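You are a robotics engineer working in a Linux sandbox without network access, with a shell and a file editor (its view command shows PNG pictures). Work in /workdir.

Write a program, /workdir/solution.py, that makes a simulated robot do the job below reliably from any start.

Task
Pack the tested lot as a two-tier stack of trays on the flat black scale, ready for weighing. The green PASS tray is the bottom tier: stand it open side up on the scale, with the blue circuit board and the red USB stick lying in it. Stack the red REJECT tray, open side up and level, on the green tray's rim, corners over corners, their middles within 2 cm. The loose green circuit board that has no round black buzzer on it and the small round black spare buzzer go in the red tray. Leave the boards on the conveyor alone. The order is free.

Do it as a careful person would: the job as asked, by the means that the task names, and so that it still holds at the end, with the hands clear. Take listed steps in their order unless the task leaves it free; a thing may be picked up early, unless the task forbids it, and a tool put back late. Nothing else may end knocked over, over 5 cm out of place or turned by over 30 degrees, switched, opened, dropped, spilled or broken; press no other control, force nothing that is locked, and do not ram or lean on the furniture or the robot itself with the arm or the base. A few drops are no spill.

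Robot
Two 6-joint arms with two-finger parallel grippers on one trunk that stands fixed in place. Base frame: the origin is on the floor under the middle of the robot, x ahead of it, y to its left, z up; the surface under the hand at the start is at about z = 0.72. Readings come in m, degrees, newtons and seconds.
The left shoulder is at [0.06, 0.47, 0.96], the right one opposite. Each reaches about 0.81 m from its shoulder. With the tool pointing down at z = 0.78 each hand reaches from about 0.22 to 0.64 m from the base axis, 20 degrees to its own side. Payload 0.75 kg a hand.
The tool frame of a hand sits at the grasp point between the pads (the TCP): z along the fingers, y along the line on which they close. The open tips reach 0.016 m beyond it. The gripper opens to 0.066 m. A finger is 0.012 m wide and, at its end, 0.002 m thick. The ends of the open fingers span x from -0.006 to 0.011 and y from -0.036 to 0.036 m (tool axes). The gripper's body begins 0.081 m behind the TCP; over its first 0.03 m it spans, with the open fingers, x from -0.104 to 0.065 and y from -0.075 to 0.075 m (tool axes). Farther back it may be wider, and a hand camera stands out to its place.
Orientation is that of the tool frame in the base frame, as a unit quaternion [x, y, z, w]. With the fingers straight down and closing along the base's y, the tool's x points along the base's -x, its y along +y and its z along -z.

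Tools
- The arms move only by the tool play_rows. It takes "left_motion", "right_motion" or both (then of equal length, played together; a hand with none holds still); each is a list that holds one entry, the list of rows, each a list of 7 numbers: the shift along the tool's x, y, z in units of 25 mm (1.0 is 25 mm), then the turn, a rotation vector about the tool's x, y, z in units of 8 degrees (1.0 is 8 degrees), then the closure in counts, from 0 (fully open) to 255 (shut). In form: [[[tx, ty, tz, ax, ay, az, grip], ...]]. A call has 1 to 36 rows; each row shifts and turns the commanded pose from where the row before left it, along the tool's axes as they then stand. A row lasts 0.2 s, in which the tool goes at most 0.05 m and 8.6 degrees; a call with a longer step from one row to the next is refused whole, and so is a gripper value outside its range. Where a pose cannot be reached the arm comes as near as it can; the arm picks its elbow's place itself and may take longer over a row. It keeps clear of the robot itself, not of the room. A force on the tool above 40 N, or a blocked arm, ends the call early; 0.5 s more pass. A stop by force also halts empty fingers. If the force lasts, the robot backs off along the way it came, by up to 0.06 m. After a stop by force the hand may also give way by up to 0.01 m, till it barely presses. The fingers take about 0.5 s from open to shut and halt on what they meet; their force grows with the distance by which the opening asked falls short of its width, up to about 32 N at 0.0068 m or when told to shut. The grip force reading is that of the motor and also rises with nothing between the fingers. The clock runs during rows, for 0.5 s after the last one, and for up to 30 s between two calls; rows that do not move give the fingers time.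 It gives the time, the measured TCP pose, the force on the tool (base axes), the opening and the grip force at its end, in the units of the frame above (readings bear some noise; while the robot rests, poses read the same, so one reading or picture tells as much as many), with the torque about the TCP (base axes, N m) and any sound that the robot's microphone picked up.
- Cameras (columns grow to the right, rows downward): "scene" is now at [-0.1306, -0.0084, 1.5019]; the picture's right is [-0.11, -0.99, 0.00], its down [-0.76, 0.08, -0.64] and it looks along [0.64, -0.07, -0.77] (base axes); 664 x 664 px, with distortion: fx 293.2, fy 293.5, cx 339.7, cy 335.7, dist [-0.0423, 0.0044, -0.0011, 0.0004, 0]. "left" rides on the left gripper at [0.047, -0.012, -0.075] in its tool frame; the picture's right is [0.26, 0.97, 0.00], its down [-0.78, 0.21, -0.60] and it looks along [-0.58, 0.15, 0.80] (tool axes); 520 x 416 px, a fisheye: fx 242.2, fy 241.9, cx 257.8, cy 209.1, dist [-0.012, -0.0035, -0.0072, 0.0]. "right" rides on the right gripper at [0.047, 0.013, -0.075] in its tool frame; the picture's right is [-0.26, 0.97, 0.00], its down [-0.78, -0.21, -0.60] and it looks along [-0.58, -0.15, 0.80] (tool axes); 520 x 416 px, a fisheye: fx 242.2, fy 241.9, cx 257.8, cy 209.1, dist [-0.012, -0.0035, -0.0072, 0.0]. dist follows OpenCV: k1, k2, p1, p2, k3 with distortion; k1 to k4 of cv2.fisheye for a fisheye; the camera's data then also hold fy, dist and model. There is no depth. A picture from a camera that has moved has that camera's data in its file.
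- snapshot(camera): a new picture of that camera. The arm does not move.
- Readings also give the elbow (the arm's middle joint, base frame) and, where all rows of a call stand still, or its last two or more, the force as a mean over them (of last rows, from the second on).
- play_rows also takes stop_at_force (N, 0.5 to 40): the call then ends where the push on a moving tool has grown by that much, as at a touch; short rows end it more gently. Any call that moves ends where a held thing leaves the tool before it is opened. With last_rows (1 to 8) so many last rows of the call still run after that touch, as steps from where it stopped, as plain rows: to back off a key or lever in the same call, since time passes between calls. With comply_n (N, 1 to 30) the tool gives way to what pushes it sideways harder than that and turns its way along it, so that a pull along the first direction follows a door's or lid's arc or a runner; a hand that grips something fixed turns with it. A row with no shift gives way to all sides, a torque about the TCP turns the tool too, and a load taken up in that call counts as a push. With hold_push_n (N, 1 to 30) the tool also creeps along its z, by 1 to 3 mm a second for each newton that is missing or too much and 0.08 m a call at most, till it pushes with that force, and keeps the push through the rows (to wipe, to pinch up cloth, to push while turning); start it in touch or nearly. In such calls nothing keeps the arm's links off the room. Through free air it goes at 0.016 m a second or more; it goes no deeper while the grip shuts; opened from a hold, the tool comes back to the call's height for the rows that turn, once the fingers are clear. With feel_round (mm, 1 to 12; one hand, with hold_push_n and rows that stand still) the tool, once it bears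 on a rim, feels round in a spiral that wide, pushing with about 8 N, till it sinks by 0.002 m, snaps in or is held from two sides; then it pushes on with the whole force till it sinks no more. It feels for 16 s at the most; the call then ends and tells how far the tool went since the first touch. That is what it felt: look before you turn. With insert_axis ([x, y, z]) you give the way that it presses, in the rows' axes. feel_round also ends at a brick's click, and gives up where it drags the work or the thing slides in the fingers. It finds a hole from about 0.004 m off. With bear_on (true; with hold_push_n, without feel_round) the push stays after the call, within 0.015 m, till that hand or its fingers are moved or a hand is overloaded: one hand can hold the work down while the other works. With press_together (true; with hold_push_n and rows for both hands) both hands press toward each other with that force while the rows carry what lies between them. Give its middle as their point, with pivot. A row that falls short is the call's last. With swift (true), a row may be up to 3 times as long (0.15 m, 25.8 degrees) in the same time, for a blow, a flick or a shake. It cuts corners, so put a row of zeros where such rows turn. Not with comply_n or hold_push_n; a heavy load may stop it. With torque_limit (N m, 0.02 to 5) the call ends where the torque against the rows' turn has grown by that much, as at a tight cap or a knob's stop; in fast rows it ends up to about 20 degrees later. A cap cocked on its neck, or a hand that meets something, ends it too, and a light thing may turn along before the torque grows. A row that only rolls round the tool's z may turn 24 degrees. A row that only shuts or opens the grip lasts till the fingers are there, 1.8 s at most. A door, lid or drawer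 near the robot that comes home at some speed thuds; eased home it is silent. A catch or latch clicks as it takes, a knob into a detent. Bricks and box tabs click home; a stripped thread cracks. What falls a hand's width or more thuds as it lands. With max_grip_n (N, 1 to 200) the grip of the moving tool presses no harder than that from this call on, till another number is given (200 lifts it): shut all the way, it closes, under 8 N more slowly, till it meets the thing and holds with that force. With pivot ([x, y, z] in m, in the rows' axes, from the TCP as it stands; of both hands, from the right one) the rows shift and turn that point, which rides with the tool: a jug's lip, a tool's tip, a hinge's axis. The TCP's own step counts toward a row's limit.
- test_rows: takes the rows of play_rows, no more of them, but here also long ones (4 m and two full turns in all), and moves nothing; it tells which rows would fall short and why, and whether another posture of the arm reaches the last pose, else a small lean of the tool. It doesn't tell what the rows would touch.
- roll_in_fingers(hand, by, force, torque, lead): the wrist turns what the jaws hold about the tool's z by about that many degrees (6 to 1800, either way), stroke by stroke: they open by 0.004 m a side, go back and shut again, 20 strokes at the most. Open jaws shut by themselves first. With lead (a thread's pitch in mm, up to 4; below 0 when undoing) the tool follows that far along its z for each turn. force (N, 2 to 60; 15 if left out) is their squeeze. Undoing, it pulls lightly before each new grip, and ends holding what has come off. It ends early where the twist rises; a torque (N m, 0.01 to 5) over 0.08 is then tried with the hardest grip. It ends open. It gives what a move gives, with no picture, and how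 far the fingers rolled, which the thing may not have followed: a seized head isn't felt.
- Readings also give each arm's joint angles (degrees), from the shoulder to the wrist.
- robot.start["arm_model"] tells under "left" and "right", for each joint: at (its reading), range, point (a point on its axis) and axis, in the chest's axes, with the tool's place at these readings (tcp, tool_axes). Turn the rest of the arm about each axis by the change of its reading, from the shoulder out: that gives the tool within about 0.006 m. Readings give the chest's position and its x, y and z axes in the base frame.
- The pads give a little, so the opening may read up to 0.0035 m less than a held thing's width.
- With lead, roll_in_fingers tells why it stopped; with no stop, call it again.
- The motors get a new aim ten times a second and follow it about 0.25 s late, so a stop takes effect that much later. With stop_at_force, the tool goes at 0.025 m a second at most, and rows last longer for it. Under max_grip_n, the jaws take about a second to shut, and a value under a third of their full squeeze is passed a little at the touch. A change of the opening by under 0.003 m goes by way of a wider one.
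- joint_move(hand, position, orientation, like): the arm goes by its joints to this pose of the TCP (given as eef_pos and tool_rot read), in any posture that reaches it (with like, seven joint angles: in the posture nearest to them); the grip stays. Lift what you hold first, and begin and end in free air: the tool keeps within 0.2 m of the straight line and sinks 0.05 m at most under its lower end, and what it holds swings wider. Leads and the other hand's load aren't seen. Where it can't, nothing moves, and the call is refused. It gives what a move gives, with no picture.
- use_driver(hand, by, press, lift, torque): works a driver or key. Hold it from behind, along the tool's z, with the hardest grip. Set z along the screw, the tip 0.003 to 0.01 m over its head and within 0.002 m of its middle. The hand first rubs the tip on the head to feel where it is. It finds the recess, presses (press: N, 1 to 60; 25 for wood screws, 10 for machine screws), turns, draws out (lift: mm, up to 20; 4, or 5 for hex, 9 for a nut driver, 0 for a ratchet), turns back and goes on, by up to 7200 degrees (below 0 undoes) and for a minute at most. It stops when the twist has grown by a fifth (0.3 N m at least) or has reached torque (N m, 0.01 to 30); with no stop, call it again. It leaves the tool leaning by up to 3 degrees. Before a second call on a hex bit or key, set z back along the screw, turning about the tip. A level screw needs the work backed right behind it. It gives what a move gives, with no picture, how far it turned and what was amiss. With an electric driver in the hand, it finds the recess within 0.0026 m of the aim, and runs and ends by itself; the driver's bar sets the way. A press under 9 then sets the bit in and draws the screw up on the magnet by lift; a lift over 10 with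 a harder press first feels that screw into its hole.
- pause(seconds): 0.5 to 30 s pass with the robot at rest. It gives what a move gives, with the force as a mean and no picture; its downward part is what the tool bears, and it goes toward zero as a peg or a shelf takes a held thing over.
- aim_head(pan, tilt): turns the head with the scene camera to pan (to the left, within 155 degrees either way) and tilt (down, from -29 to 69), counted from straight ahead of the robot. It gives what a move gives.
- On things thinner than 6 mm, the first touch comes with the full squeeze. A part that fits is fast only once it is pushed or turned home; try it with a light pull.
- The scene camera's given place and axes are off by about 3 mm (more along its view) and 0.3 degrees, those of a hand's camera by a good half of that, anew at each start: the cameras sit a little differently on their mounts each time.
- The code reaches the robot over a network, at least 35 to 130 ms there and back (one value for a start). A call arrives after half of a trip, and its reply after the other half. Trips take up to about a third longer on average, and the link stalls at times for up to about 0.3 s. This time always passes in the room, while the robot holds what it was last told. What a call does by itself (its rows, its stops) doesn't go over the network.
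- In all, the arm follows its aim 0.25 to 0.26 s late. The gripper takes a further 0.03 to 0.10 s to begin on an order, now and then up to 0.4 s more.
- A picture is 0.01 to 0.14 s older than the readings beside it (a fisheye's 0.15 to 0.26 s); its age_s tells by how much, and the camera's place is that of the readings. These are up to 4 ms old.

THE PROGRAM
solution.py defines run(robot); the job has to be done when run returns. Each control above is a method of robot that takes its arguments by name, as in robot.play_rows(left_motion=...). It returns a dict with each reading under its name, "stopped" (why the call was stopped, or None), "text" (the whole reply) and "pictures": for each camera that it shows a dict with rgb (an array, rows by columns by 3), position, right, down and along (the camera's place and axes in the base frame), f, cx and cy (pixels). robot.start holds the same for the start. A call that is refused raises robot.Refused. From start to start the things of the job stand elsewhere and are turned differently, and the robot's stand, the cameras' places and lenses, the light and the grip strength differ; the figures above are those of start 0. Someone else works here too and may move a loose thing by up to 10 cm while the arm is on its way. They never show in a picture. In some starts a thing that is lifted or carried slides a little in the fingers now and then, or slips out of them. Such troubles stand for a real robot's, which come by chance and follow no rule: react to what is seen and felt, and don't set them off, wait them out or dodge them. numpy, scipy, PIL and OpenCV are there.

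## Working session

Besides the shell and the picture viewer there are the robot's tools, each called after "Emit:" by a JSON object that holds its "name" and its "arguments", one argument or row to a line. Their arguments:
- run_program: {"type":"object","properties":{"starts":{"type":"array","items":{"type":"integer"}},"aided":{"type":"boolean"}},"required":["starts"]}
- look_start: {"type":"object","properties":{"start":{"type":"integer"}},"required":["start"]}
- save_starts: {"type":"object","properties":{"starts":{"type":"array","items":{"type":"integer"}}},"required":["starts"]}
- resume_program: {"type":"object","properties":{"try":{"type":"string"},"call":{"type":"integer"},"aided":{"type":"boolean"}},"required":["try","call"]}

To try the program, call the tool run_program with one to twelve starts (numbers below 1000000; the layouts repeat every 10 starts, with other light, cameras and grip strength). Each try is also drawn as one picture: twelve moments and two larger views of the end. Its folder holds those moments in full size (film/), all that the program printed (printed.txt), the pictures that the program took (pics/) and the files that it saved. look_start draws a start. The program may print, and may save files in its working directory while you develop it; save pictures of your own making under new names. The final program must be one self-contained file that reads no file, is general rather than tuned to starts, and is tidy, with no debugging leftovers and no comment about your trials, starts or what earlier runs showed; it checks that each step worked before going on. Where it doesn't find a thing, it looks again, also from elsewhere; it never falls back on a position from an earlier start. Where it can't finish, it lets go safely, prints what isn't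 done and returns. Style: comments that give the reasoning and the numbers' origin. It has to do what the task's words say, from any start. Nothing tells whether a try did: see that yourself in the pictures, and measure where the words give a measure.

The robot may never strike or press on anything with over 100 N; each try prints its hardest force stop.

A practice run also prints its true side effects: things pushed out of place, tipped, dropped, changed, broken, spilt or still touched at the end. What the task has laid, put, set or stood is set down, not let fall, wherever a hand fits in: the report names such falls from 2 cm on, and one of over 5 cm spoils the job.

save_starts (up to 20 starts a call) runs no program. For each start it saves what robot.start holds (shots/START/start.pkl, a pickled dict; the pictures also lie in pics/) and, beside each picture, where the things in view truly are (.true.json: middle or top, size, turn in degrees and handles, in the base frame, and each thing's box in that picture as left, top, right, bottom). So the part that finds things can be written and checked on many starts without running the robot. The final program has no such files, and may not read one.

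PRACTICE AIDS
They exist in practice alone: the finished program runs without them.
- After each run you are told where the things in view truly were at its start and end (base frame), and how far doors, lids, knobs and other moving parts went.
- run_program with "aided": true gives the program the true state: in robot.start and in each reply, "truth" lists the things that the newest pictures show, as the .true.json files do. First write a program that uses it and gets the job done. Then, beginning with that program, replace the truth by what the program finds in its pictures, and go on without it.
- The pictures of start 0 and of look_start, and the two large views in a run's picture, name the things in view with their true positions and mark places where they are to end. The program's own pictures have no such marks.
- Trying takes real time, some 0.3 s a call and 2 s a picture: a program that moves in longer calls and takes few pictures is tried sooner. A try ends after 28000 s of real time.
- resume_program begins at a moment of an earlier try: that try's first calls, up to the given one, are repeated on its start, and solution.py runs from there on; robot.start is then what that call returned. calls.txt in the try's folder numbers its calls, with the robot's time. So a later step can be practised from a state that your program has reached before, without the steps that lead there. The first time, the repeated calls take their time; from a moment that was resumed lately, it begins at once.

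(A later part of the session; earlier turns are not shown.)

```bash
cd /workdir && ls && cat mk.sh && wc -l src/*.py && cat src/p6_plan.py
```

```text
__pycache__
dev
mk.sh
pics
runs
shots
solution.py
src
src_old1
src_old2
src_old3
src_old4
src_old5
src_old6
src_old7
start0
tools_show.py
v
#!/bin/sh
cd /workdir
case "$1" in dev) cat src/p*.py dev/h.py > solution.py;; drop) cat src/p*.py dev/h.py dev/drop.py > solution.py;; *) cat src/p*.py > solution.py;; esac; python3 -m py_compile solution.py
  136 src/p1_geometry.py
  247 src/p2_things.py
  264 src/p3_vision.py
  289 src/p4_arm.py
  275 src/p5_bench.py
  142 src/p6_plan.py
  384 src/p7_job.py
 1737 total


# ---------------------------------------------------------------- planning
# Costs are squares of a shortfall over its scale, so that about 1 means "worth avoiding".

LOOK_HEIGHT = 90 * MM  # from this far over its grip a part shows whole between the open fingers


class Room:
    """The fixtures and some things as boxes to keep clear of; solid counts a tray's inside too."""

    def __init__(self, things, solid=False):
        boxes = [(np.eye(4), low, high) for low, high in np.array(FIXTURES)]
        for thing in things:
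            boxes += [(inv(thing.pose), *b) for b in (Thing.blocks(thing) if solid else thing.blocks())]
        self.back, self.low, self.high = (np.array(column) for column in zip(*boxes))

    def clearance(self, balls):
        """The least gap between the balls and the boxes; below 0 where they overlap."""
        local = np.einsum("bij,pj->pbi", self.back[:, :3, :3], balls[:, :3]) + self.back[:, :3, 3]
        out = np.maximum(self.low - local, local - self.high)
        distance = np.linalg.norm(np.maximum(out, 0), axis=-1) + np.minimum(out.max(-1), 0)
        return (distance.min(1) - balls[:, 3]).min()


class Plan:
    """Which arm takes a thing, by which grip (the hand in the thing's frame), and to which spot."""

    def __init__(self, arm, thing, grip, opening, home, spot):
        self.arm, self.thing, self.grip, self.opening, self.home, self.spot = arm, thing, grip, opening, home, spot

    @property
    def target(self):
        return self.home.pose @ self.spot

    @property
    def held(self):
        """Where the thing is while the hand holds it."""
        return self.arm.hand @ inv(self.grip)


def awkwardness(arm, T, gap, room, lift):
    """The cost of having the hand at T and at lift over it, and the joint angles at T.
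    These are None where it cannot be done."""
    q, over = arm.angles(T), raised(T, lift)
    high = None if q is None else arm.chain.angles(arm.as_read(over), q)
    if high is None:
        return np.inf, None
    balls = arm.balls(T, q, gap)
    fingers, body = balls[balls[:, 3] <= 10 * MM], balls[balls[:, 3] > 10 * MM]
    clear = min(room.clearance(balls), room.clearance(arm.balls(over, high, FULL_GAP)),
                (body[:, 2] - body[:, 3]).min() - TABLE - 10 * MM)
    # The balls stand out from the body by about 10 mm, and from the fingers by 2 mm.
    if clear < -10 * MM or room.clearance(fingers) < -2 * MM:
        return np.inf, None
    strain = max(arm.chain.strain(arm.as_read(T), q), arm.chain.strain(arm.as_read(over), high))
    return strain + (max(15 * MM - clear, 0) / (5 * MM)) ** 2, q


def make_plan(bench, arms, thing, failed=()):
    """The arm, the grip and the spot that keep farthest from limits and obstacles at both ends;
    None if there are none. Upright grips come first, and grips unlike those that have failed."""
    home, room, picks, plans = bench.homes[thing], bench.room(thing), [], []
    for arm, grip, opening in itertools.product(arms, thing.grips(), thing.openings):
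        cost, q = awkwardness(arm, thing.pose @ grip, opening, room, LOOK_HEIGHT)
        if q is not None:
            lean, roll = np.arccos(-grip[2, 2]), abs(grip[2, 1])
            cost += (lean / (14 * DEG)) ** 2 + roll / (3 * DEG) + (thing.openings[0] - opening) / (2 * MM)
            cost += 3 * sum(old is not None and old.arm is arm and old.thing is thing and
                            np.linalg.norm(minus(old.grip, grip)[3:]) < 40 * DEG for old in failed)
            picks.append((cost, arm, grip, opening, q))

    for cost, arm, grip, opening, q in sorted(picks, key=lambda pick: pick[0]):
        if len(plans) > 5 and cost > sorted(p[0] for p in plans)[5]:
            break  # the far end only adds to a cost, so no later grip gets among the best six
        for spot in bench.spots(thing):
            final = home.pose @ spot @ grip
            # There the fingers are a little open, and come from over a tray's rim.
            extra, end = awkwardness(arm, final, thing.thickness[1] + 4 * MM, room, 70 * MM)
            if thing is bench.red:
                # Held by the wall on its own side, 78 mm out, it leaves the other hand room to watch.
                extra += (78 * MM - (final - home.pose)[1, 3] * np.sign(arm.chain.shoulder[1])) / (15 * MM)
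            if end is not None:
                winding = 0.4 * abs(end[5] - q[5]) + 0.1 * abs(q[5])
                plans.append((cost + extra + winding, Plan(arm, thing, grip, opening, home, spot), q))

    ranked = sorted(plans, key=lambda p: p[0])
    return next((plan for _, plan, q in ranked if way(bench, plan, thing.pose, plan.target, q)), None)


def way(bench, plan, start, end, q):
    """Hand poses that carry a thing from start to over end; None if the arm cannot follow them.
    It goes as low as 20 mm over what lies between allows, so that a slip is only a short fall."""
    arm, thing, grip = plan.arm, plan.thing, plan.grip
    room = Room(bench.others(thing), solid=True)
    under = np.column_stack([thing.rim[0], np.zeros(len(thing.rim[0]))])
    shape = np.vstack([under, [np.r_[apply(grip, b[:3]), b[3]] for b in hand_balls(thing.thickness[1])[:-2]]])
    for long_way in (False, True):  # the wrist's range may only allow the turn the other way round
        path = [levelled(start, TABLE)] + line(levelled(start, TABLE), levelled(end, TABLE), 22 * MM, long_way)
        lifts = np.full(len(path), 38 * MM)  # the least is what clears the scale; 0.12 m clears the stack
        for i, T in enumerate(path):
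            while lifts[i] < 0.12 and room.clearance(
                    np.column_stack([apply(raised(T, lifts[i]), shape[:, :3]), shape[:, 3]])) < 20 * MM:
                lifts[i] += 4 * MM
        lifts[0] = max(lifts[0], start[2, 3] - TABLE)
        # The arm trails by a row (given), so a height is kept a step before and after, and then ramps off.
        steps = np.arange(len(path))
        lifts = (lifts - 18 * MM * np.maximum(np.abs(steps - steps[:, None]) - 1, 0)).max(1)
        path = [raised(T, lift) @ grip for T, lift in zip(path, lifts)]
        path = line(start @ grip, path[0], 12 * MM) + path[1:]
        if arm.chain.follow([arm.as_read(T) for T in path], q) is not None:
            return path
    return None


def vantage(bench, arm, eyes, aim, targets, like=None, beside=None):
    """A hand pose with the camera at one of eyes, best the first, that shows most of the targets.
    The hand stays turned much as in the pose like, and clear of the balls beside."""
    room, best = Room(bench.others(), solid=True), (np.inf, None)
    # The fingers fill the lower part of the picture, so the camera nods to put aim above its middle.
    for eye, spin, nod in itertools.product(eyes, np.arange(0, 360, 20) * DEG, np.array([10, 20, 30]) * DEG):
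        along = (aim - eye) / np.linalg.norm(aim - eye)
        right = np.cross(along, (np.cos(spin), np.sin(spin), 0))
        right /= np.linalg.norm(right)
        camera = pose(eye, np.column_stack([right, np.cross(along, right), along]) @ turn(x=-nod))
        T = camera @ inv(arm.mount)
        q = arm.angles(T)
        if q is None:
            continue
        view, balls = View(arm.lens, place=camera), arm.balls(T, q, FULL_GAP)
        view.blockers = [(T, solid) for solid in finger_solids(FULL_GAP, 5 * MM)]
        # The hand may not be corrected yet, which takes 30 mm off its room.
        clear = min(room.clearance(balls) - 30 * MM, np.inf if beside is None else between(balls, beside))
        cost = (30 * (1 - view.shows(targets).mean()) + np.linalg.norm(eye - eyes[0]) / (10 * MM)
                + arm.chain.strain(arm.as_read(T), q) + 0.3 * abs(q[5]) + (max(40 * MM - clear, 0) / (10 * MM)) ** 2)
        if like is not None:
            cost += np.linalg.norm(minus(T, like)[3:]) / (30 * DEG)
        if clear > 0 and cost < best[0]:
            best = cost, T
    if best[1] is None:
        raise Trouble("the %s hand cannot get a view" % arm.side)
    return best[1]
```

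```bash
cd /workdir && cat src/p7_job.py
```

```text
# ---------------------------------------------------------------- the job

# Out of the scene camera's view of the bench and of the other arm's way, inside the guard at the right.
PARKED = {"left": pose((0.30, 0.44, 0.99), down(np.pi)), "right": pose((0.30, -0.37, 0.99), down(np.pi))}
TRAVEL_Z = 0.87  # the finger tips clear the stack, which ends at 0.808 m, by 45 mm
TRIES = 6        # for one thing; the whole job may meet four times as many troubles


class Job:
    def __init__(self, robot):
        self.robot, self.bench = robot, Bench()
        self.arms = [Arm(robot, "left"), Arm(robot, "right")]
        self.gain = white_balance(robot.start["pictures"]["scene"])
        self.plan = None  # of the step in hand
        self.load = None  # the same, while the fingers hold its thing
        self.failed = []  # for each trouble so far, the plan of its step or None

    def other(self, arm):
        return self.arms[arm is self.arms[0]]

    def travel(self, arm, goal):
        """Take the empty hand to goal: up, across over everything on the bench, and down."""
        if arm.hand[2, 3] < TRAVEL_Z - 10 * MM:
            arm.move(arm.within_reach(raised(arm.hand, TRAVEL_Z - arm.hand[2, 3])))
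        arm.grip = 0
        if goal[2, 3] < TRAVEL_Z:
            arm.swing(arm.within_reach(raised(goal, TRAVEL_Z - goal[2, 3])))
            arm.move(goal)
        else:
            arm.swing(goal)

    def park(self, arm):
        if np.abs(minus(arm.hand, PARKED[arm.side])[:3]).max() > 30 * MM:
            self.travel(arm, PARKED[arm.side])

    def survey(self):
        for arm in self.arms:
            self.park(arm)
        self.bench.survey(View(self.robot.snapshot(camera="scene")["pictures"]["scene"], self.gain))

    def seek(self, thing):
        """Look for a thing with the hands' cameras: where it last was, then all over the bench.
        The places lie closer together than the 0.26 m that one look searches."""
        bench = self.bench
        aims = [] if thing.pose is None else [thing.pose[:3, 3]]
        for aim in aims + [np.array([x, y, TABLE]) for y in (-0.12, 0.12, -0.33, 0.34) for x in (0.36, 0.5)]:
            arm = self.arms[bool(aim[1] < 0)]
            self.park(self.other(arm))
            eyes = [aim + (-back, 0, 0.25) for back in (0.02, 0.08, 0.14)]
            with contextlib.suppress(Trouble):  # then it looks from where it is
                self.travel(arm, vantage(bench, arm, eyes, aim, aim + box((-0.1, -0.12, 0), (0.1, 0.12, 0))))
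            fit = bench.sight(arm.view(), thing, aim)
            if fit is not None and fit.share > 0.7:  # it may be anywhere, so the match has to be good
                break
        else:
            thing.put(None)
            thing.astray = False
            raise Trouble("the %s is nowhere to be seen" % thing.name)
        T = fit.pose if thing.aslant else levelled(fit.pose, bench.floor(thing, arm.hand[:3, 3], fit.pose[:3, 3]))
        thing.put(thing.turned_like(T, thing.pose))
        home = bench.homes.get(thing)
        if thing in bench.parts and home.pose is not None and home.covers(T[:3, 3]):
            with contextlib.suppress(Trouble):  # if it does not lie in there well, it is picked up again
                self.check(arm, home, arm.hand, thing)
        self.park(arm)

    def give_up_on(self, thing, why):
        if thing in self.bench.parts:
            self.bench.misses.append((thing, thing.pose))
        raise Trouble(why)

    def look(self, arm, thing, view=None):
        if not self.bench.see(arm, thing, view or arm.view()):
            self.give_up_on(thing, "the %s is not where it was seen" % thing.name)

    def choose(self, thing):
        self.plan = make_plan(self.bench, self.arms, thing, self.failed)
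        if self.plan is None:
            self.give_up_on(thing, "no arm can take the %s to the %s" % (thing.name, self.bench.homes[thing].name))
        return self.plan

    def check(self, arm, tray, like, *more):
        """Look into a tray, with the hand turned much as in the pose like, so that the correction
        it gives holds there. From 0.2 m right above, all four walls show between the fingers."""
        middle = apply(tray.pose, (0, 0, 20 * MM))
        near = arm.chain.shoulder - middle
        near *= (1, 1, 0) / np.linalg.norm(near[:2])
        eyes = [middle + near * shift + (0, 0, 0.2) for shift in (0, 0.03, 0.06)]
        rim = apply(raised(tray.pose, tray.size[2]), tray.rim[0])
        self.travel(arm, vantage(self.bench, arm, eyes, middle, rim, like=like))
        self.contents(arm, tray, *more)

    def contents(self, arm, tray, *more):
        """See that the tray stands where it should, with all that it should hold so far, and more."""
        view = arm.view()
        self.look(arm, tray, view)
        if tray.astray:
            return
        for thing in self.bench.parts:
            if (thing in more or thing.holder is tray) and not self.bench.lies_in(arm, thing, view):
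                raise Trouble("the %s does not lie in the %s" % (thing.name, tray.name))

    def approach(self, thing):
        """Close in on a thing till two looks in a row show it at one place, the last from just
        over it: someone may move it while the hand is on its way. Gives the plan that fits there."""
        bench, used = self.bench, None
        plan = self.choose(thing)
        for _ in range(TRIES):
            arm, planned = plan.arm, thing.pose
            if used not in (None, arm):
                self.park(used)
            if isinstance(thing, Tray):
                self.check(arm, thing, thing.pose @ plan.grip)
            else:
                if used is not arm:
                    self.check(arm, plan.home, plan.target @ plan.grip)
                self.travel(arm, raised(thing.pose @ plan.grip, LOOK_HEIGHT))
                self.look(arm, thing)
            used = arm
            room, goal = bench.room(thing), thing.pose @ plan.grip
            # A plan seeks 15 mm of room, so it holds for a thing that lies that far from where it was thought.
            if (apart(thing.pose, planned) > 15 * MM or plan.opening not in thing.openings
                    or awkwardness(arm, goal, plan.opening, room, LOOK_HEIGHT)[1] is None
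                    or not way(bench, plan, thing.pose, plan.target, None)):
                plan = self.choose(thing)
                continue
            if isinstance(thing, Tray):
                self.travel(arm, raised(goal, 70 * MM))
            # The last look is from as low as the wide open fingers can go: the lower, the less an
            # error in the hand's tilt matters.
            stops = [raised(goal, z * MM) for z in (35, 50, 70)]
            arm.move(next((T for T in stops if room.clearance(arm.balls(T, arm.q, FULL_GAP)) > 6 * MM), stops[-1]))
            T = bench.refit(arm.view(), thing, thing.pose)
            if T is not None and apart(T, thing.pose) < 14 * MM:
                thing.put(T if tilt_of(thing.pose) > 1 * DEG else levelled(T))
                return plan
        raise Trouble("the %s does not lie still" % thing.name)

    def straddle(self, plan):
        """With the open finger tips down, see that the buzzer stands between the pads' middles, and
        aim anew till it does. They are 12 mm wide (given), and their edges would squeeze it out."""
        arm, thing = plan.arm, plan.thing
        for _ in range(TRIES):
            view, middle = arm.view(), levelled(plan.held)
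            T = self.bench.refit(view, thing, middle)
            if T is None:
                break
            # It is too small for a picture to tell its distance well, but the touch has told that.
            off, sight = (T - middle)[:3, 3], (T - view.place)[:3, 3]
            off -= sight * off[2] / sight[2]
            thing.put(pose(off) @ middle)
            if (np.abs(off @ arm.hand[:3, :2]) < (2.5 * MM, 5 * MM)).all():
                return
            arm.move(raised(thing.pose @ plan.grip, 30 * MM))
            arm.touch_down(thing.pose @ plan.grip, 14 * MM)
        raise Trouble("the fingers do not get round the buzzer")

    def pick(self, thing):
        """Grip a thing. The parts are so flat that the finger tips first feel for what they lie on."""
        plan = self.approach(thing)
        arm, goal = plan.arm, thing.pose @ plan.grip
        arm.set_gap(plan.opening)
        if isinstance(thing, Tray):
            arm.move(raised(goal, 26 * MM))  # the tips are just over the rim
            arm.move(goal, 8 * MM, free=False)
        else:
            arm.touch_down(goal, 14 * MM, beyond=not thing.aslant)  # what leans would give way unfelt
        if arm.hand[2, 3] - goal[2, 3] > 16 * MM:  # more than the hand's height can be wrong
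            raise Trouble("the fingers came down on top of the %s" % thing.name)
        if isinstance(thing, Buzzer):
            self.straddle(plan)
        self.load = plan
        arm.set_gap(0)
        if not thing.thickness[0] < arm.gap < thing.thickness[1]:
            self.load = None
            raise Trouble("the fingers missed the %s" % thing.name)
        plan.grip = inv(thing.pose) @ arm.hand
        return plan

    def carry(self, plan, end):
        """Take what is held to over the pose end."""
        path = way(self.bench, plan, plan.held, end, plan.arm.q)
        if path is None:
            raise Trouble("there is no way to carry the %s" % plan.thing.name)
        plan.arm.trace(path)
        if plan.arm.gap < plan.thing.thickness[0]:
            raise Trouble("the %s slipped out" % plan.thing.name)

    def release(self, arm):
        """Open by 4 mm a side, which keeps the fingers off the walls, and rise over a tray's 35 mm."""
        self.load = None
        arm.set_gap(arm.gap + 8 * MM)
        arm.move(raised(arm.hand, 45 * MM), 10 * MM)

    def lay(self, thing):
        """Put a thing on the scale or in its tray. A part is checked there at once; the green tray
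        is checked by the next survey, which sees it together with the scale."""
        bench, plan = self.bench, self.pick(thing)
        arm, home = plan.arm, plan.home
        self.carry(plan, plan.target)

        # One picture shows how the thing now sits in the fingers, and the tray under it.
        view = arm.view()
        held = bench.refit(view, thing, plan.held)
        if held is not None:
            plan.grip = inv(held) @ arm.hand
        if home is not bench.scale:
            view.blockers.append((plan.held, Solid(thing.corners, 8 * MM)))
            T = bench.refit(view, home, home.pose)
            if T is None:  # the tray has been moved; all of it shows from higher up
                arm.move(raised(arm.hand, 60 * MM))
                self.look(arm, home)
                self.carry(plan, plan.target)
            else:
                home.put(levelled(T, home.pose[2, 3]), home.holder)

        # Line up over the rim, and go down in stages: each one trims the arm's lag for the next.
        goal = plan.target @ plan.grip
        arm.move(raised(goal, arm.hand[2, 3] - goal[2, 3] - 5 * MM))
        arm.move(raised(goal, 24 * MM), 12 * MM)
        if arm.touch_down(goal, 12 * MM) > 16 * MM:
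            raise Trouble("something is in the way of the %s" % thing.name)
        thing.put(plan.target)
        thing.astray = False
        self.release(arm)

        if home is not bench.scale:
            twist = arm.twist
            self.check(arm, home, plan.target @ plan.grip, thing)
            # The check takes the tray for level, so a top tier that has tipped shows as a jump in
            # the hand's correction. With one side down in the green tray it would lean by 11 degrees.
            if home is bench.red and tilt_of(pose(R=arm.twist @ twist.T)) > 4 * DEG:
                home.lose()
                raise Trouble("the red tray has tipped")

    def post(self, plan, watcher):
        """A pose from which the free hand's camera looks down on both rims, clear of the other hand.
        An outline is fitted best from inside its walls, so the first choice is 8 mm inside the near one."""
        arm, green, final = plan.arm, plan.home, plan.target @ plan.grip
        middle, side = green.pose[:3, 3], np.sign(watcher.chain.shoulder[1])
        rims = np.vstack([apply(raised(green.pose, z), green.rim[0]) for z in (35 * MM, 85 * MM)])
        beside = np.vstack([arm.balls(raised(final, z), arm.q, 20 * MM)[:-4] for z in (0, 30 * MM, 60 * MM)])
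        eyes = [middle + (0, side * y, z) for y in (0.072, 0.12) for z in (0.28, 0.24)]
        return vantage(self.bench, watcher, eyes, middle + (0, 0, 50 * MM), rims, beside=beside)

    def watch(self, plan, watcher):
        """The watching camera's view, without the hand that holds the red tray."""
        arm, view = plan.arm, watcher.view()
        body = Solid(box((-0.104, -0.075, -0.25), (0.065, 0.075, -0.081)), 8 * MM)  # the gripper's (given)
        view.blockers += [(arm.hand, solid) for solid in finger_solids(arm.gap, 10 * MM) + [body]]
        return view

    def offset(self, plan, watcher, guess):
        """How far the watching camera sees the red tray from its place; this corrects the grip too.
        That camera has not moved since it saw the green tray, so its own error cancels. The height
        matters here, so three walls or more have to fit."""
        T = self.bench.refit(self.watch(plan, watcher), plan.thing, guess, least=0.85)
        if T is None:
            raise Trouble("the red tray is not to be seen over the green one")
        plan.grip = inv(T) @ plan.arm.hand
        return minus(T, plan.target)

    def lift_off(self, plan, watcher):
        """Lift the red tray off again, and see whether it has dragged the green one along. Held 30 mm
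        off towards a corner it shows two walls of that, which are enough as their height is known."""
        arm, green = plan.arm, plan.home
        arm.move(raised(arm.hand, 20 * MM), 8 * MM)
        arm.move(pose((-30 * MM, 30 * MM * np.sign(arm.chain.shoulder[1]), 0)) @ arm.hand, 12 * MM)
        view = self.watch(plan, watcher)
        view.blockers.append((plan.held, Solid(plan.thing.corners, 6 * MM)))
        T = self.bench.refit(view, green, green.pose, SCENE_SIGMA)
        if T is None:
            raise Trouble("the green tray is not to be seen under the red one")
        green.put(levelled(T, green.pose[2, 3]), green.holder)
        arm.move(raised(plan.target, 20 * MM) @ plan.grip, 12 * MM)

    def stack(self):
        """Set the red tray on the green one's rim, guided by the free hand's camera."""
        bench = self.bench
        green, red, plan = bench.green, bench.red, self.pick(bench.red)
        arm, watcher = plan.arm, self.other(plan.arm)
        if apart(plan.held, green.pose) < 0.14:  # it hides the green tray, so it is taken aside first
            self.carry(plan, pose((0, 0.2 * np.sign(arm.chain.shoulder[1]), 0)) @ plan.target)
            red.put(levelled(plan.held, TABLE))
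        self.travel(watcher, self.post(plan, watcher))
        surveyed = green.pose
        self.contents(watcher, green)
        if apart(green.pose, surveyed) > TILTED_ERROR:
            green.put(green.pose)
            raise Trouble("the green tray has been moved on the scale")
        self.carry(plan, plan.target)

        self.offset(plan, watcher, plan.held)
        # The tray stands if two opposite walls of 3 mm bear it. So it is set down, and lifted and
        # aimed anew, till one pair is met within 1.8 mm and the other is about met too.
        aim = np.zeros(6)
        for tries_left in reversed(range(7)):
            for height in (17 * MM, 11 * MM):
                arm.move(raised(plus(plan.target, aim), height) @ plan.grip, 12 * MM)
                self.offset(plan, watcher, plan.held)
            arm.touch_down(plus(plan.target, aim) @ plan.grip, 8 * MM, 2 * MM)
            off = self.offset(plan, watcher, plan.held)
            walls = np.abs(off[:3] @ green.pose[:3, :2]) + abs(off[5]) * green.size[1::-1] / 4
            if not tries_left or (off[2] < 2.5 * MM and walls.min() < 1.8 * MM and walls.max() < 3.5 * MM):
                break
            aim[:2] -= 0.5 * np.clip(off[:2], -3 * MM, 3 * MM)  # half, as a part of the miss is chance
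            self.lift_off(plan, watcher)

        # It counts as stacked only once it is seen to stand by itself, well within the task's 20 mm.
        red.lose(plan.target)
        self.release(arm)
        self.park(arm)
        off = self.offset(plan, watcher, plan.target)
        red.put(plus(plan.target, off))
        if np.abs(off[:3]).max() > 8 * MM or abs(off[5]) > 5 * DEG or tilt_of(red.pose) > 2.5 * DEG:
            raise Trouble("the red tray does not stand squarely on the green one")
        red.put(levelled(red.pose, plan.target[2, 3]), green)
        red.astray = False

    def recover(self):
        """Set down what is still held, where it came from or else where it is, and free the hands."""
        plan = self.load
        if plan is not None:
            arm, thing = plan.arm, plan.thing
            if arm.gap > thing.thickness[0]:
                self.park(self.other(arm))
                with contextlib.suppress(Trouble):
                    if apart(plan.held, thing.pose) > 10 * MM:
                        self.carry(plan, thing.pose)
                goal = levelled(plan.held, TABLE) @ plan.grip
                with contextlib.suppress(Trouble):
                    arm.touch_down(goal, max(arm.hand[2, 3] - goal[2, 3] - 10 * MM, 0), 4 * MM)
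            thing.lose(levelled(plan.held, self.bench.floor_under(thing, plan.held[:3, 3])))
            self.load = None
        for arm in self.arms:
            if arm.grip == 255:
                self.release(arm)

    def bring(self, thing):
        """One step of the job."""
        for needed in (self.bench.homes[thing], thing):
            if needed.pose is None or needed.astray:
                self.seek(needed)
        if thing not in self.bench.todo():
            return  # it was found lying in its tray
        if thing is self.bench.red:
            self.stack()
        else:
            self.lay(thing)

    def work(self):
        """Do step after step till a survey, with both hands parked, leaves nothing that can be done."""
        self.robot.aim_head(pan=0, tilt=55)  # the middle of the bench, from the head
        for arm in self.arms:
            arm.resync()
        tries = collections.Counter()
        while len(self.failed) < 4 * TRIES:
            self.plan = None
            try:
                self.recover()
                self.survey()
                ready = [t for t in self.bench.todo() if tries[t] < TRIES and self.bench.ready(t)]
                if not ready:
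                    return
                # After two tries at a thing the others go first; they may be what hides it.
                thing = min(ready, key=lambda t: tries[t] // 2)
                tries[thing] += 1
                self.bring(thing)
            except Trouble as trouble:
                print("Trying again, as %s." % trouble)
                self.failed.append(self.plan)
        with contextlib.suppress(Trouble):
            self.recover()
            self.survey()


def run(robot):
    job = Job(robot)
    job.work()
    for thing in job.bench.todo():
        where = "on" if isinstance(thing, Tray) else "in"
        print("Not done: putting the %s %s the %s." % (thing.name, where, job.bench.homes[thing].name))
```

```bash
cd /workdir && cat src/p1_geometry.py src/p4_arm.py
```

```text
"""Packs the tested lot as a two-tier stack of trays on the scale.

The stack is built from the bottom up: green tray onto the scale, USB stick and blue board into
it, red tray onto its rim, buzzer and green board into that. So the trays are carried empty, and
the scale, in the middle of the bench, is a place that either arm reaches. Only a part that lies
on the scale, or that the stack would hide, is packed beforehand.

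The scene camera tells where things stand, and all places are counted in its frame. The hands lie
millimetres and degrees from where their motors say, so before each grip the hand's camera looks
into a tray: a large, level outline at a known place, which gives the hand's true pose. Heights
are found by touch. The trays have 3 mm walls and no lip, so the free hand's camera watches the
rims while the red tray is set down.

The bench is surveyed anew after every step, and whatever is not in its place is done again. That
also covers a thing that someone has moved or that has slipped out of the fingers.

Numbers marked "given" are from the robot's description or the task. The sizes of the things and
fixtures, their colours and the joints' lag are measured on this equipment. Lengths are in metres
and angles in radians; poses are 4 x 4 matrices.
"""

import collections
import contextlib
import copy
import itertools

import cv2
import numpy as np
from scipy import fft
from scipy.spatial import ConvexHull
from scipy.spatial.transform import Rotation

MM = 0.001
DEG = np.pi / 180


class Trouble(Exception):
    """A step did not work. The job frees the hands, looks at the bench again and goes on."""


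# ---------------------------------------------------------------- geometry

def pose(p=(0, 0, 0), R=None):
    T = np.eye(4)
    T[:3, 3] = p
    if R is not None:
        T[:3, :3] = R
    return T


def turn(x=0.0, y=0.0, z=0.0):
    """Rotation matrix of a rotation vector."""
    return cv2.Rodrigues(np.array([x, y, z], float))[0]


def flat(x, y, z, yaw=0.0):
    """A level pose."""
    return pose((x, y, z), turn(z=yaw))


def raised(T, dz):
    return pose((0, 0, dz)) @ T


def inv(T):
    return pose(-T[:3, :3].T @ T[:3, 3], T[:3, :3].T)


def apply(T, points):
    return np.asarray(points, float) @ T[:3, :3].T + T[:3, 3]


def minus(A, B):
    """Shift and turn (six numbers, base axes) that take pose B to pose A."""
    return np.r_[A[:3, 3] - B[:3, 3], Rotation.from_matrix(A[:3, :3] @ B[:3, :3].T).as_rotvec()]


def plus(T, d):
    """The inverse of minus: T, shifted and turned by d."""
    return pose(T[:3, 3] + d[:3], turn(*d[3:]) @ T[:3, :3])


def yaw_of(T):
    return np.arctan2(T[1, 0], T[0, 0])


def tilt_of(T):
    return np.arccos(np.clip(T[2, 2], -1, 1))


def levelled(T, z=None):
    """T without its tilt, and at the height z if that is given."""
    return flat(T[0, 3], T[1, 3], T[2, 3] if z is None else z, yaw_of(T))


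def wrap(angle, period=2 * np.pi):
    return (angle + period / 2) % period - period / 2


def apart(A, B):
    """The distance between two poses, seen from above."""
    return np.linalg.norm(A[:2, 3] - B[:2, 3])


def between(some, others):
    """The least gap between two sets of balls (x, y, z, radius)."""
    return (np.linalg.norm(some[:, None, :3] - others[:, :3], axis=-1) - some[:, None, 3] - others[:, 3]).min()


def orthonormal(M):
    """The rotation nearest to M; axes are reported with few digits."""
    u, _, vt = np.linalg.svd(np.asarray(M, float))
    return u @ vt


def box(low, high):
    """The eight corners of a box, from low to high."""
    return np.array(list(itertools.product(*zip(low, high))), float)


class Solid:
    """A convex body, to ask what it hides from a camera."""

    def __init__(self, corners, margin=0.0):
        self.corners = corners
        planes = np.unique(ConvexHull(corners).equations.round(6), axis=0)
        self.normals, self.offsets = planes[:, :3], planes[:, 3] - margin

    def hides(self, eye, points):
        """A line of sight is cut if it is behind all faces at once before it gets to its point."""
        start = self.normals @ eye + self.offsets
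        rate = self.normals @ (points - eye).T
        t = -start[:, None] / np.where(np.abs(rate) < 1e-9, 1e-9, rate)
        enter = np.where(rate < 0, t, 0).max(0)
        leave = np.where(rate >= 0, t, 1).min(0)
        return enter < np.minimum(leave, 1)


# ---------------------------------------------------------------- arms

JOINTS = [0, 1, 3, 4, 5, 6]  # of the seven readings, the third belongs to no joint


class Chain:
    """An arm's kinematics, from robot.start["arm_model"]. Its joints are, in this order: waist,
    shoulder, elbow, forearm roll, wrist bend and wrist roll."""

    def __init__(self, model, chest):
        self.zero = np.array(model["at"])[JOINTS] * DEG
        # 5 degrees inside the ranges, and away from the straight elbow and the straight wrist,
        # near which the robot cannot follow its rows.
        self.low, self.high = np.array(model["range"])[JOINTS].T * DEG + [[5 * DEG], [-5 * DEG]]
        self.high[2], self.low[4] = 161 * DEG, 10 * DEG
        self.points = apply(chest, np.array(model["point"])[JOINTS])
        axes = np.array(model["axis"])[JOINTS] @ chest[:3, :3].T
        self.axes = axes / np.linalg.norm(axes, axis=1, keepdims=True)
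        self.tool = chest @ pose(model["tcp"], orthonormal(np.transpose(model["tool_axes"])))
        self.shoulder = self.points[1]
        self.wrist = apply(inv(self.tool), self.points[4])

    def forward(self, q):
        """Tool pose, Jacobian and a point on each joint's axis."""
        R, p, axes, points = np.eye(3), np.zeros(3), np.empty((6, 3)), np.empty((6, 3))
        for i, angle in enumerate(q - self.zero):
            axes[i], points[i] = R @ self.axes[i], R @ self.points[i] + p
            R = R @ turn(*self.axes[i] * angle)
            p = points[i] - R @ self.points[i]
        T = pose(p, R) @ self.tool
        return T, np.vstack([np.cross(axes, T[:3, 3] - points).T, axes.T]), points

    def solve(self, goal, q):
        """Newton's method from q, in steps short enough to keep its posture. Also tells whether it got there."""
        for _ in range(30):
            T, J, _ = self.forward(q)
            e = minus(goal, T)
            if np.abs(e).max() < 2e-5:
                return q, True
            step = np.linalg.solve(J.T @ J + 1e-6 * np.eye(6), J.T @ e)
            q = q + step * min(1, 0.4 / np.abs(step).max())
        return q, False

    def arm_vector(self, T):
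        """From the shoulder to the wrist, with the tool at T."""
        return apply(T, self.wrist) - self.shoulder

    def angles(self, T, near=None):
        """Joint angles for a pose (elbow up, wrist bent down), or None where it is out of reach."""
        v = self.arm_vector(T)
        if np.linalg.norm(v) > 0.603:  # upper arm and forearm make 0.606 m
            return None
        q = near
        if near is None:
            q = np.r_[np.arctan2(v[1], v[0]) * self.axes[0, 2], np.array([20, 95, 0, 65, 0]) * DEG]
            seed, J, _ = self.forward(q)
            q[5] = minus(T, seed)[3:] @ J[3:, 5]
        q, solved = self.solve(T, q)
        if near is None:
            q[5] = wrap(q[5])
        return q if solved and (q > self.low).all() and (q < self.high).all() else None

    def follow(self, path, q):
        """Joint angles along a path, going on from q; None if a part of it is out of reach."""
        angles = []
        for T in path:
            q = self.angles(T, q)
            if q is None:
                return None
            angles.append(q)
        return angles

    def strain(self, T, q):
        """How near a pose lies to the ends of the arm's reach; 1 is worth avoiding. The length
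        weighs most: beyond 0.59 m the joints' friction alone can read as the 40 N that end a call."""
        over = [(np.linalg.norm(self.arm_vector(T)) - 0.570) / 0.008, (q[2] - 145 * DEG) / (6 * DEG),
                (30 * DEG - q[4]) / (8 * DEG), (abs(q[5]) - 140 * DEG) / (10 * DEG)]
        return np.sum(np.maximum(over, 0) ** 2)


def eased(length):
    """Fractions of a way that is length steps long. They start and end gently, and as the middle
    ones are 1.3 times the mean, there are that many more of them."""
    n = int(np.ceil(1.3 * length + 1e-9))
    s = np.arange(1, n + 1) / n
    return s - 0.3 * np.sin(2 * np.pi * s) / (2 * np.pi)


def line(A, B, step, long_way=False):
    """Poses from A to B. The turn about the vertical is kept apart from the rest, so that what
    is held level stays level. A turn counts as the way that a point 0.22 m off, like the wrist, goes."""
    D = B[:3, :3] @ A[:3, :3].T
    yaw = np.arctan2(D[1, 0] - D[0, 1], D[0, 0] + D[1, 1])
    rest = Rotation.from_matrix(turn(z=-yaw) @ D).as_rotvec()
    if long_way:
        yaw -= np.copysign(2 * np.pi, yaw)
    shift = B[:3, 3] - A[:3, 3]
    length = max(np.linalg.norm(shift), np.hypot(yaw, np.linalg.norm(rest)) * 0.22) / step
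    return [pose(A[:3, 3] + shift * k, turn(z=yaw * k) @ turn(*rest * k) @ A[:3, :3]) for k in eased(length)]


def hand_balls(gap):
    """Balls (x, y, z, radius in the tool frame) that fill the fingers, the body (given), the
    camera (given) and, last, the two that fill the wrist."""
    half = gap / 2 / MM
    finger = [(x, half + r, z, r) for z, r, xs in [(14, 2, (-4, 6)), (5, 3, (-5, 7)), (-5, 4.5, (-6, 8)),
                                                   (-16, 6.5, (-7, 8)), (-30, 10, (-8, 9)), (-50, 15, (-12, 12))]
              for x in xs]
    body = [(x, y, -96, 15) for x in np.linspace(-89, 50, 7) for y in np.linspace(-60, 60, 6)]
    rest = [(47, 0, -80, 22), (0, 0, -150, 45), (0, 0, -200, 45)]
    return np.array(finger + [(x, -y, z, r) for x, y, z, r in finger] + body + rest) * MM


class Arm:
    """One arm with its gripper and camera. It has three poses: the one last commanded, the one
    read from the motors, which lags behind that, and the hand's true one. Goals are true poses."""

    def __init__(self, robot, side):
        start = robot.start
        self.robot, self.side = robot, side
        chest = pose(start["chest position"], np.transpose(start["chest axes"]))
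        self.chain = Chain(start["arm_model"][side], chest)
        self.note(start)
        self.mount = inv(self.read) @ View(start["pictures"][side]).place
        self.lens, self.gain = start["pictures"][side], white_balance(start["pictures"][side])
        self.command, self.grip = None, 0
        # The way each joint last went, and what its lag is beyond the model, for either way.
        self.way, self.trim = np.ones(6), np.zeros((2, 6))
        # The true pose against the one that is read.
        self.shift, self.twist = np.zeros(3), np.eye(3)

    def note(self, reply):
        """Take over the readings. The angles are solved for the pose, which is read more finely."""
        side = self.side
        self.read = pose(reply[side + "_eef_pos"], Rotation.from_quat(reply[side + "_tool_rot"]).as_matrix())
        self.joints = [float(angle) for angle in reply[side + "_joint angles"]]
        self.q = self.chain.solve(self.read, np.array(self.joints)[JOINTS] * DEG)[0]
        self.gap = reply[side + "_finger_gap"]

    @property
    def hand(self):
        """Where the hand truly is, as far as its camera has told."""
        return pose(self.read[:3, 3] + self.shift, self.twist @ self.read[:3, :3])

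    def as_read(self, T):
        """What the motors read when the hand is truly at T."""
        return pose(T[:3, 3] - self.shift, self.twist.T @ T[:3, :3])

    def correct(self, seen, known):
        """Take the hand to be where it must be for a thing seen at one pose to stand at the other."""
        hand = known @ inv(seen) @ self.hand
        self.shift, self.twist = hand[:3, 3] - self.read[:3, 3], hand[:3, :3] @ self.read[:3, :3].T

    def angles(self, T):
        return self.chain.angles(self.as_read(T))

    def within_reach(self, T):
        """T, drawn in towards the shoulder till the arm is no longer than 0.585 m (see Chain.strain)."""
        v = self.chain.arm_vector(self.as_read(T))
        share = np.sqrt(max(0.585 ** 2 - v[2] ** 2, 0)) / np.linalg.norm(v[:2])
        return pose(v * (1, 1, 0) * min(share - 1, 0)) @ T

    def balls(self, T, q, gap):
        """The hand and, last, four balls for the forearm, in the base frame."""
        local = hand_balls(gap)
        elbow, wrist = self.chain.forward(q)[2][[2, 4]]
        forearm = [np.r_[wrist + (elbow - wrist) * k, 35 * MM] for k in (0.2, 0.4, 0.6, 0.8)]
        return np.vstack([np.column_stack([apply(T, local[:, :3]), local[:, 3]]), forearm])

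    def view(self):
        """A new picture. The camera's place in it is a fresher reading than the last move's."""
        picture = self.robot.snapshot(camera=self.side)["pictures"][self.side]
        view = View(picture, self.gain)
        self.read = view.place @ inv(self.mount)
        self.q = self.chain.solve(self.read, self.q)[0]
        view.place = self.hand @ self.mount
        view.blockers = [(self.hand, solid) for solid in finger_solids(self.gap, 3 * MM)]
        return view

    def lag(self, q, way):
        """How far the joints come to rest from their command: the arm's weight draws them down
        and friction holds them back. At the shoulder both grow with the reach (degrees, measured)."""
        reach = np.linalg.norm(self.chain.arm_vector(self.chain.forward(q)[0])[:2])
        weight = np.array([0, 4.0 * reach - 0.46, 0.28, 0, 0.1, 0])
        friction = np.array([0.15, 1.85 * reach + 0.35, 0.28, 0.2, 0.1, 0.15])
        return (weight - way * friction) * DEG + ((1 + way) * self.trim[0] + (1 - way) * self.trim[1]) / 2

    def resync(self):
        """Rows go on from the commanded pose, which is not known at first or after a stop.
        joint_move sets it outright; 20 mm up is more than the arm sags, so the hand does not sink."""
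        goal = raised(self.read, 20 * MM)
        try:
            self.note(self.robot.joint_move(hand=self.side, position=goal[:3, 3].tolist(), like=self.joints,
                                            orientation=Rotation.from_matrix(goal[:3, :3]).as_quat().tolist()))
        except self.robot.Refused:
            goal = self.chain.forward(self.q - self.lag(self.q, self.way))[0]
        self.command = goal

    def play(self, commands, still=0):
        """Command these poses, then stand for some rows. A row counts in 25 mm and 8 degrees, and
        may be 50 mm and 8.6 degrees long; a call takes 36 of them (given)."""
        if self.command is None:
            self.resync()
        rows = []
        for T in commands:
            local = inv(self.command) @ T
            rv = Rotation.from_matrix(local[:3, :3]).as_rotvec()
            n = int(np.ceil(max(np.linalg.norm(local[:3, 3]) / 0.048, np.linalg.norm(rv) / (8.3 * DEG), 1e-6)))
            for i in range(n):
                rows.append([*turn(*rv * -i / n) @ local[:3, 3] / n / 0.025, *rv / n / (8 * DEG), self.grip])
            self.command = T
        rows += [[0] * 6 + [self.grip]] * still
        for i in range(0, len(rows), 36):
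            try:
                reply = self.robot.play_rows(**{self.side + "_motion": [np.array(rows[i:i + 36], float).tolist()]})
            except self.robot.Refused as refusal:
                self.command = None
                raise Trouble("a move was refused: %s" % refusal)
            self.note(reply)
            if reply["stopped"]:
                self.command = None
                raise Trouble("a move was %s" % reply["stopped"])

    def run(self, angles, free=True):
        """Go through these joint angles, each commanded ahead by its lag, and come to rest."""
        commands, before = [], self.q
        for q in angles:
            self.way = np.where(np.abs(q - before) > 0.02 * DEG, np.sign(q - before), self.way)
            if not free:
                # Near a touch the shoulder counts as going down: a change of its way moves the command by 2 cm.
                self.way[1] = 1
            commands.append(self.chain.forward(q - self.lag(q, self.way))[0])
            before = q
        self.play(commands, still=2)
        if free:
            # In free air what is left over is lag, and trims the next command; that of the other
            # way a little too, as a load adds to both. More than any lag means that the arm is caught.
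            if np.abs(self.q - angles[-1]).max() > 4 * DEG:
                self.command = None
                raise Trouble("the %s arm did not get where it was sent" % self.side)
            self.trim += np.outer([1, 1], self.q - angles[-1]) * np.where([self.way > 0, self.way < 0], 1, 0.3)
            self.trim = np.clip(self.trim, -1.2 * DEG, 1.2 * DEG)

    def trace(self, path, free=True):
        angles = self.chain.follow([self.as_read(T) for T in path], self.q)
        if angles is None:
            raise Trouble("the %s arm cannot reach far enough" % self.side)
        self.run(angles, free)

    def move(self, goal, step=20 * MM, free=True):
        """Go straight to goal. A step takes 0.2 s (given), so 20 mm is 0.1 m a second."""
        self.trace(line(self.hand, goal, step), free)

    def swing(self, goal):
        """Go to goal by the joints, which cannot leave the arm's reach on the way. The steps are
        two thirds of what a row allows, since the way bends."""
        q = self.angles(goal)
        if q is None:
            raise Trouble("the %s arm cannot reach far enough" % self.side)
        length = max(np.linalg.norm(goal[:3, 3] - self.hand[:3, 3]) / (33 * MM), np.abs(q - self.q).max() / (6 * DEG))
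        self.run([self.q + (q - self.q) * k for k in eased(length)])

    def touch_down(self, goal, start, step=2.5 * MM, beyond=True):
        """Lower the hand to start over goal, and on in steps till it is held up, or is at goal
        and may not go beyond. Tells how far over goal it ends.

        The force reading is mostly friction, so the touch is told by the height: two steps bring
        the hand down by less than one. At about 1 N a millimetre the soft arm then presses with a
        few newtons, and a command in the middle of the shoulder's friction takes those off."""
        self.move(raised(goal, start), 12 * MM)
        height, over = min(start, self.hand[2, 3] - goal[2, 3]), []
        while height > -35 * MM:  # the goal may be wrong by as much as a tray is high
            height -= step
            self.move(raised(goal, height), free=False)
            over.append(self.hand[2, 3] - goal[2, 3])
            if (len(over) > 2 and over[-3] - over[-1] < 0.8 * step) or (not beyond and over[-1] < 1 * MM):
                pressing = self.command
                self.play([self.chain.forward(self.q - self.lag(self.q, np.array([0, -0.15, 0, 0, 0, 0])))[0]], still=1)
                if self.grip < 255 and self.hand[2, 3] - goal[2, 3] > over[-1] + 1.5 * MM:
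                    self.play([pressing], still=2)  # that has lifted the open fingers off what they are to grip
                return over[-1]
        raise Trouble("the %s hand met nothing where it should" % self.side)

    def set_gap(self, gap):
        """Open or shut the fingers; 0 is the full grip."""
        self.grip = int(np.clip(255 * (1 - gap / FULL_GAP), 0, 255))
        self.play([], still=2)
```

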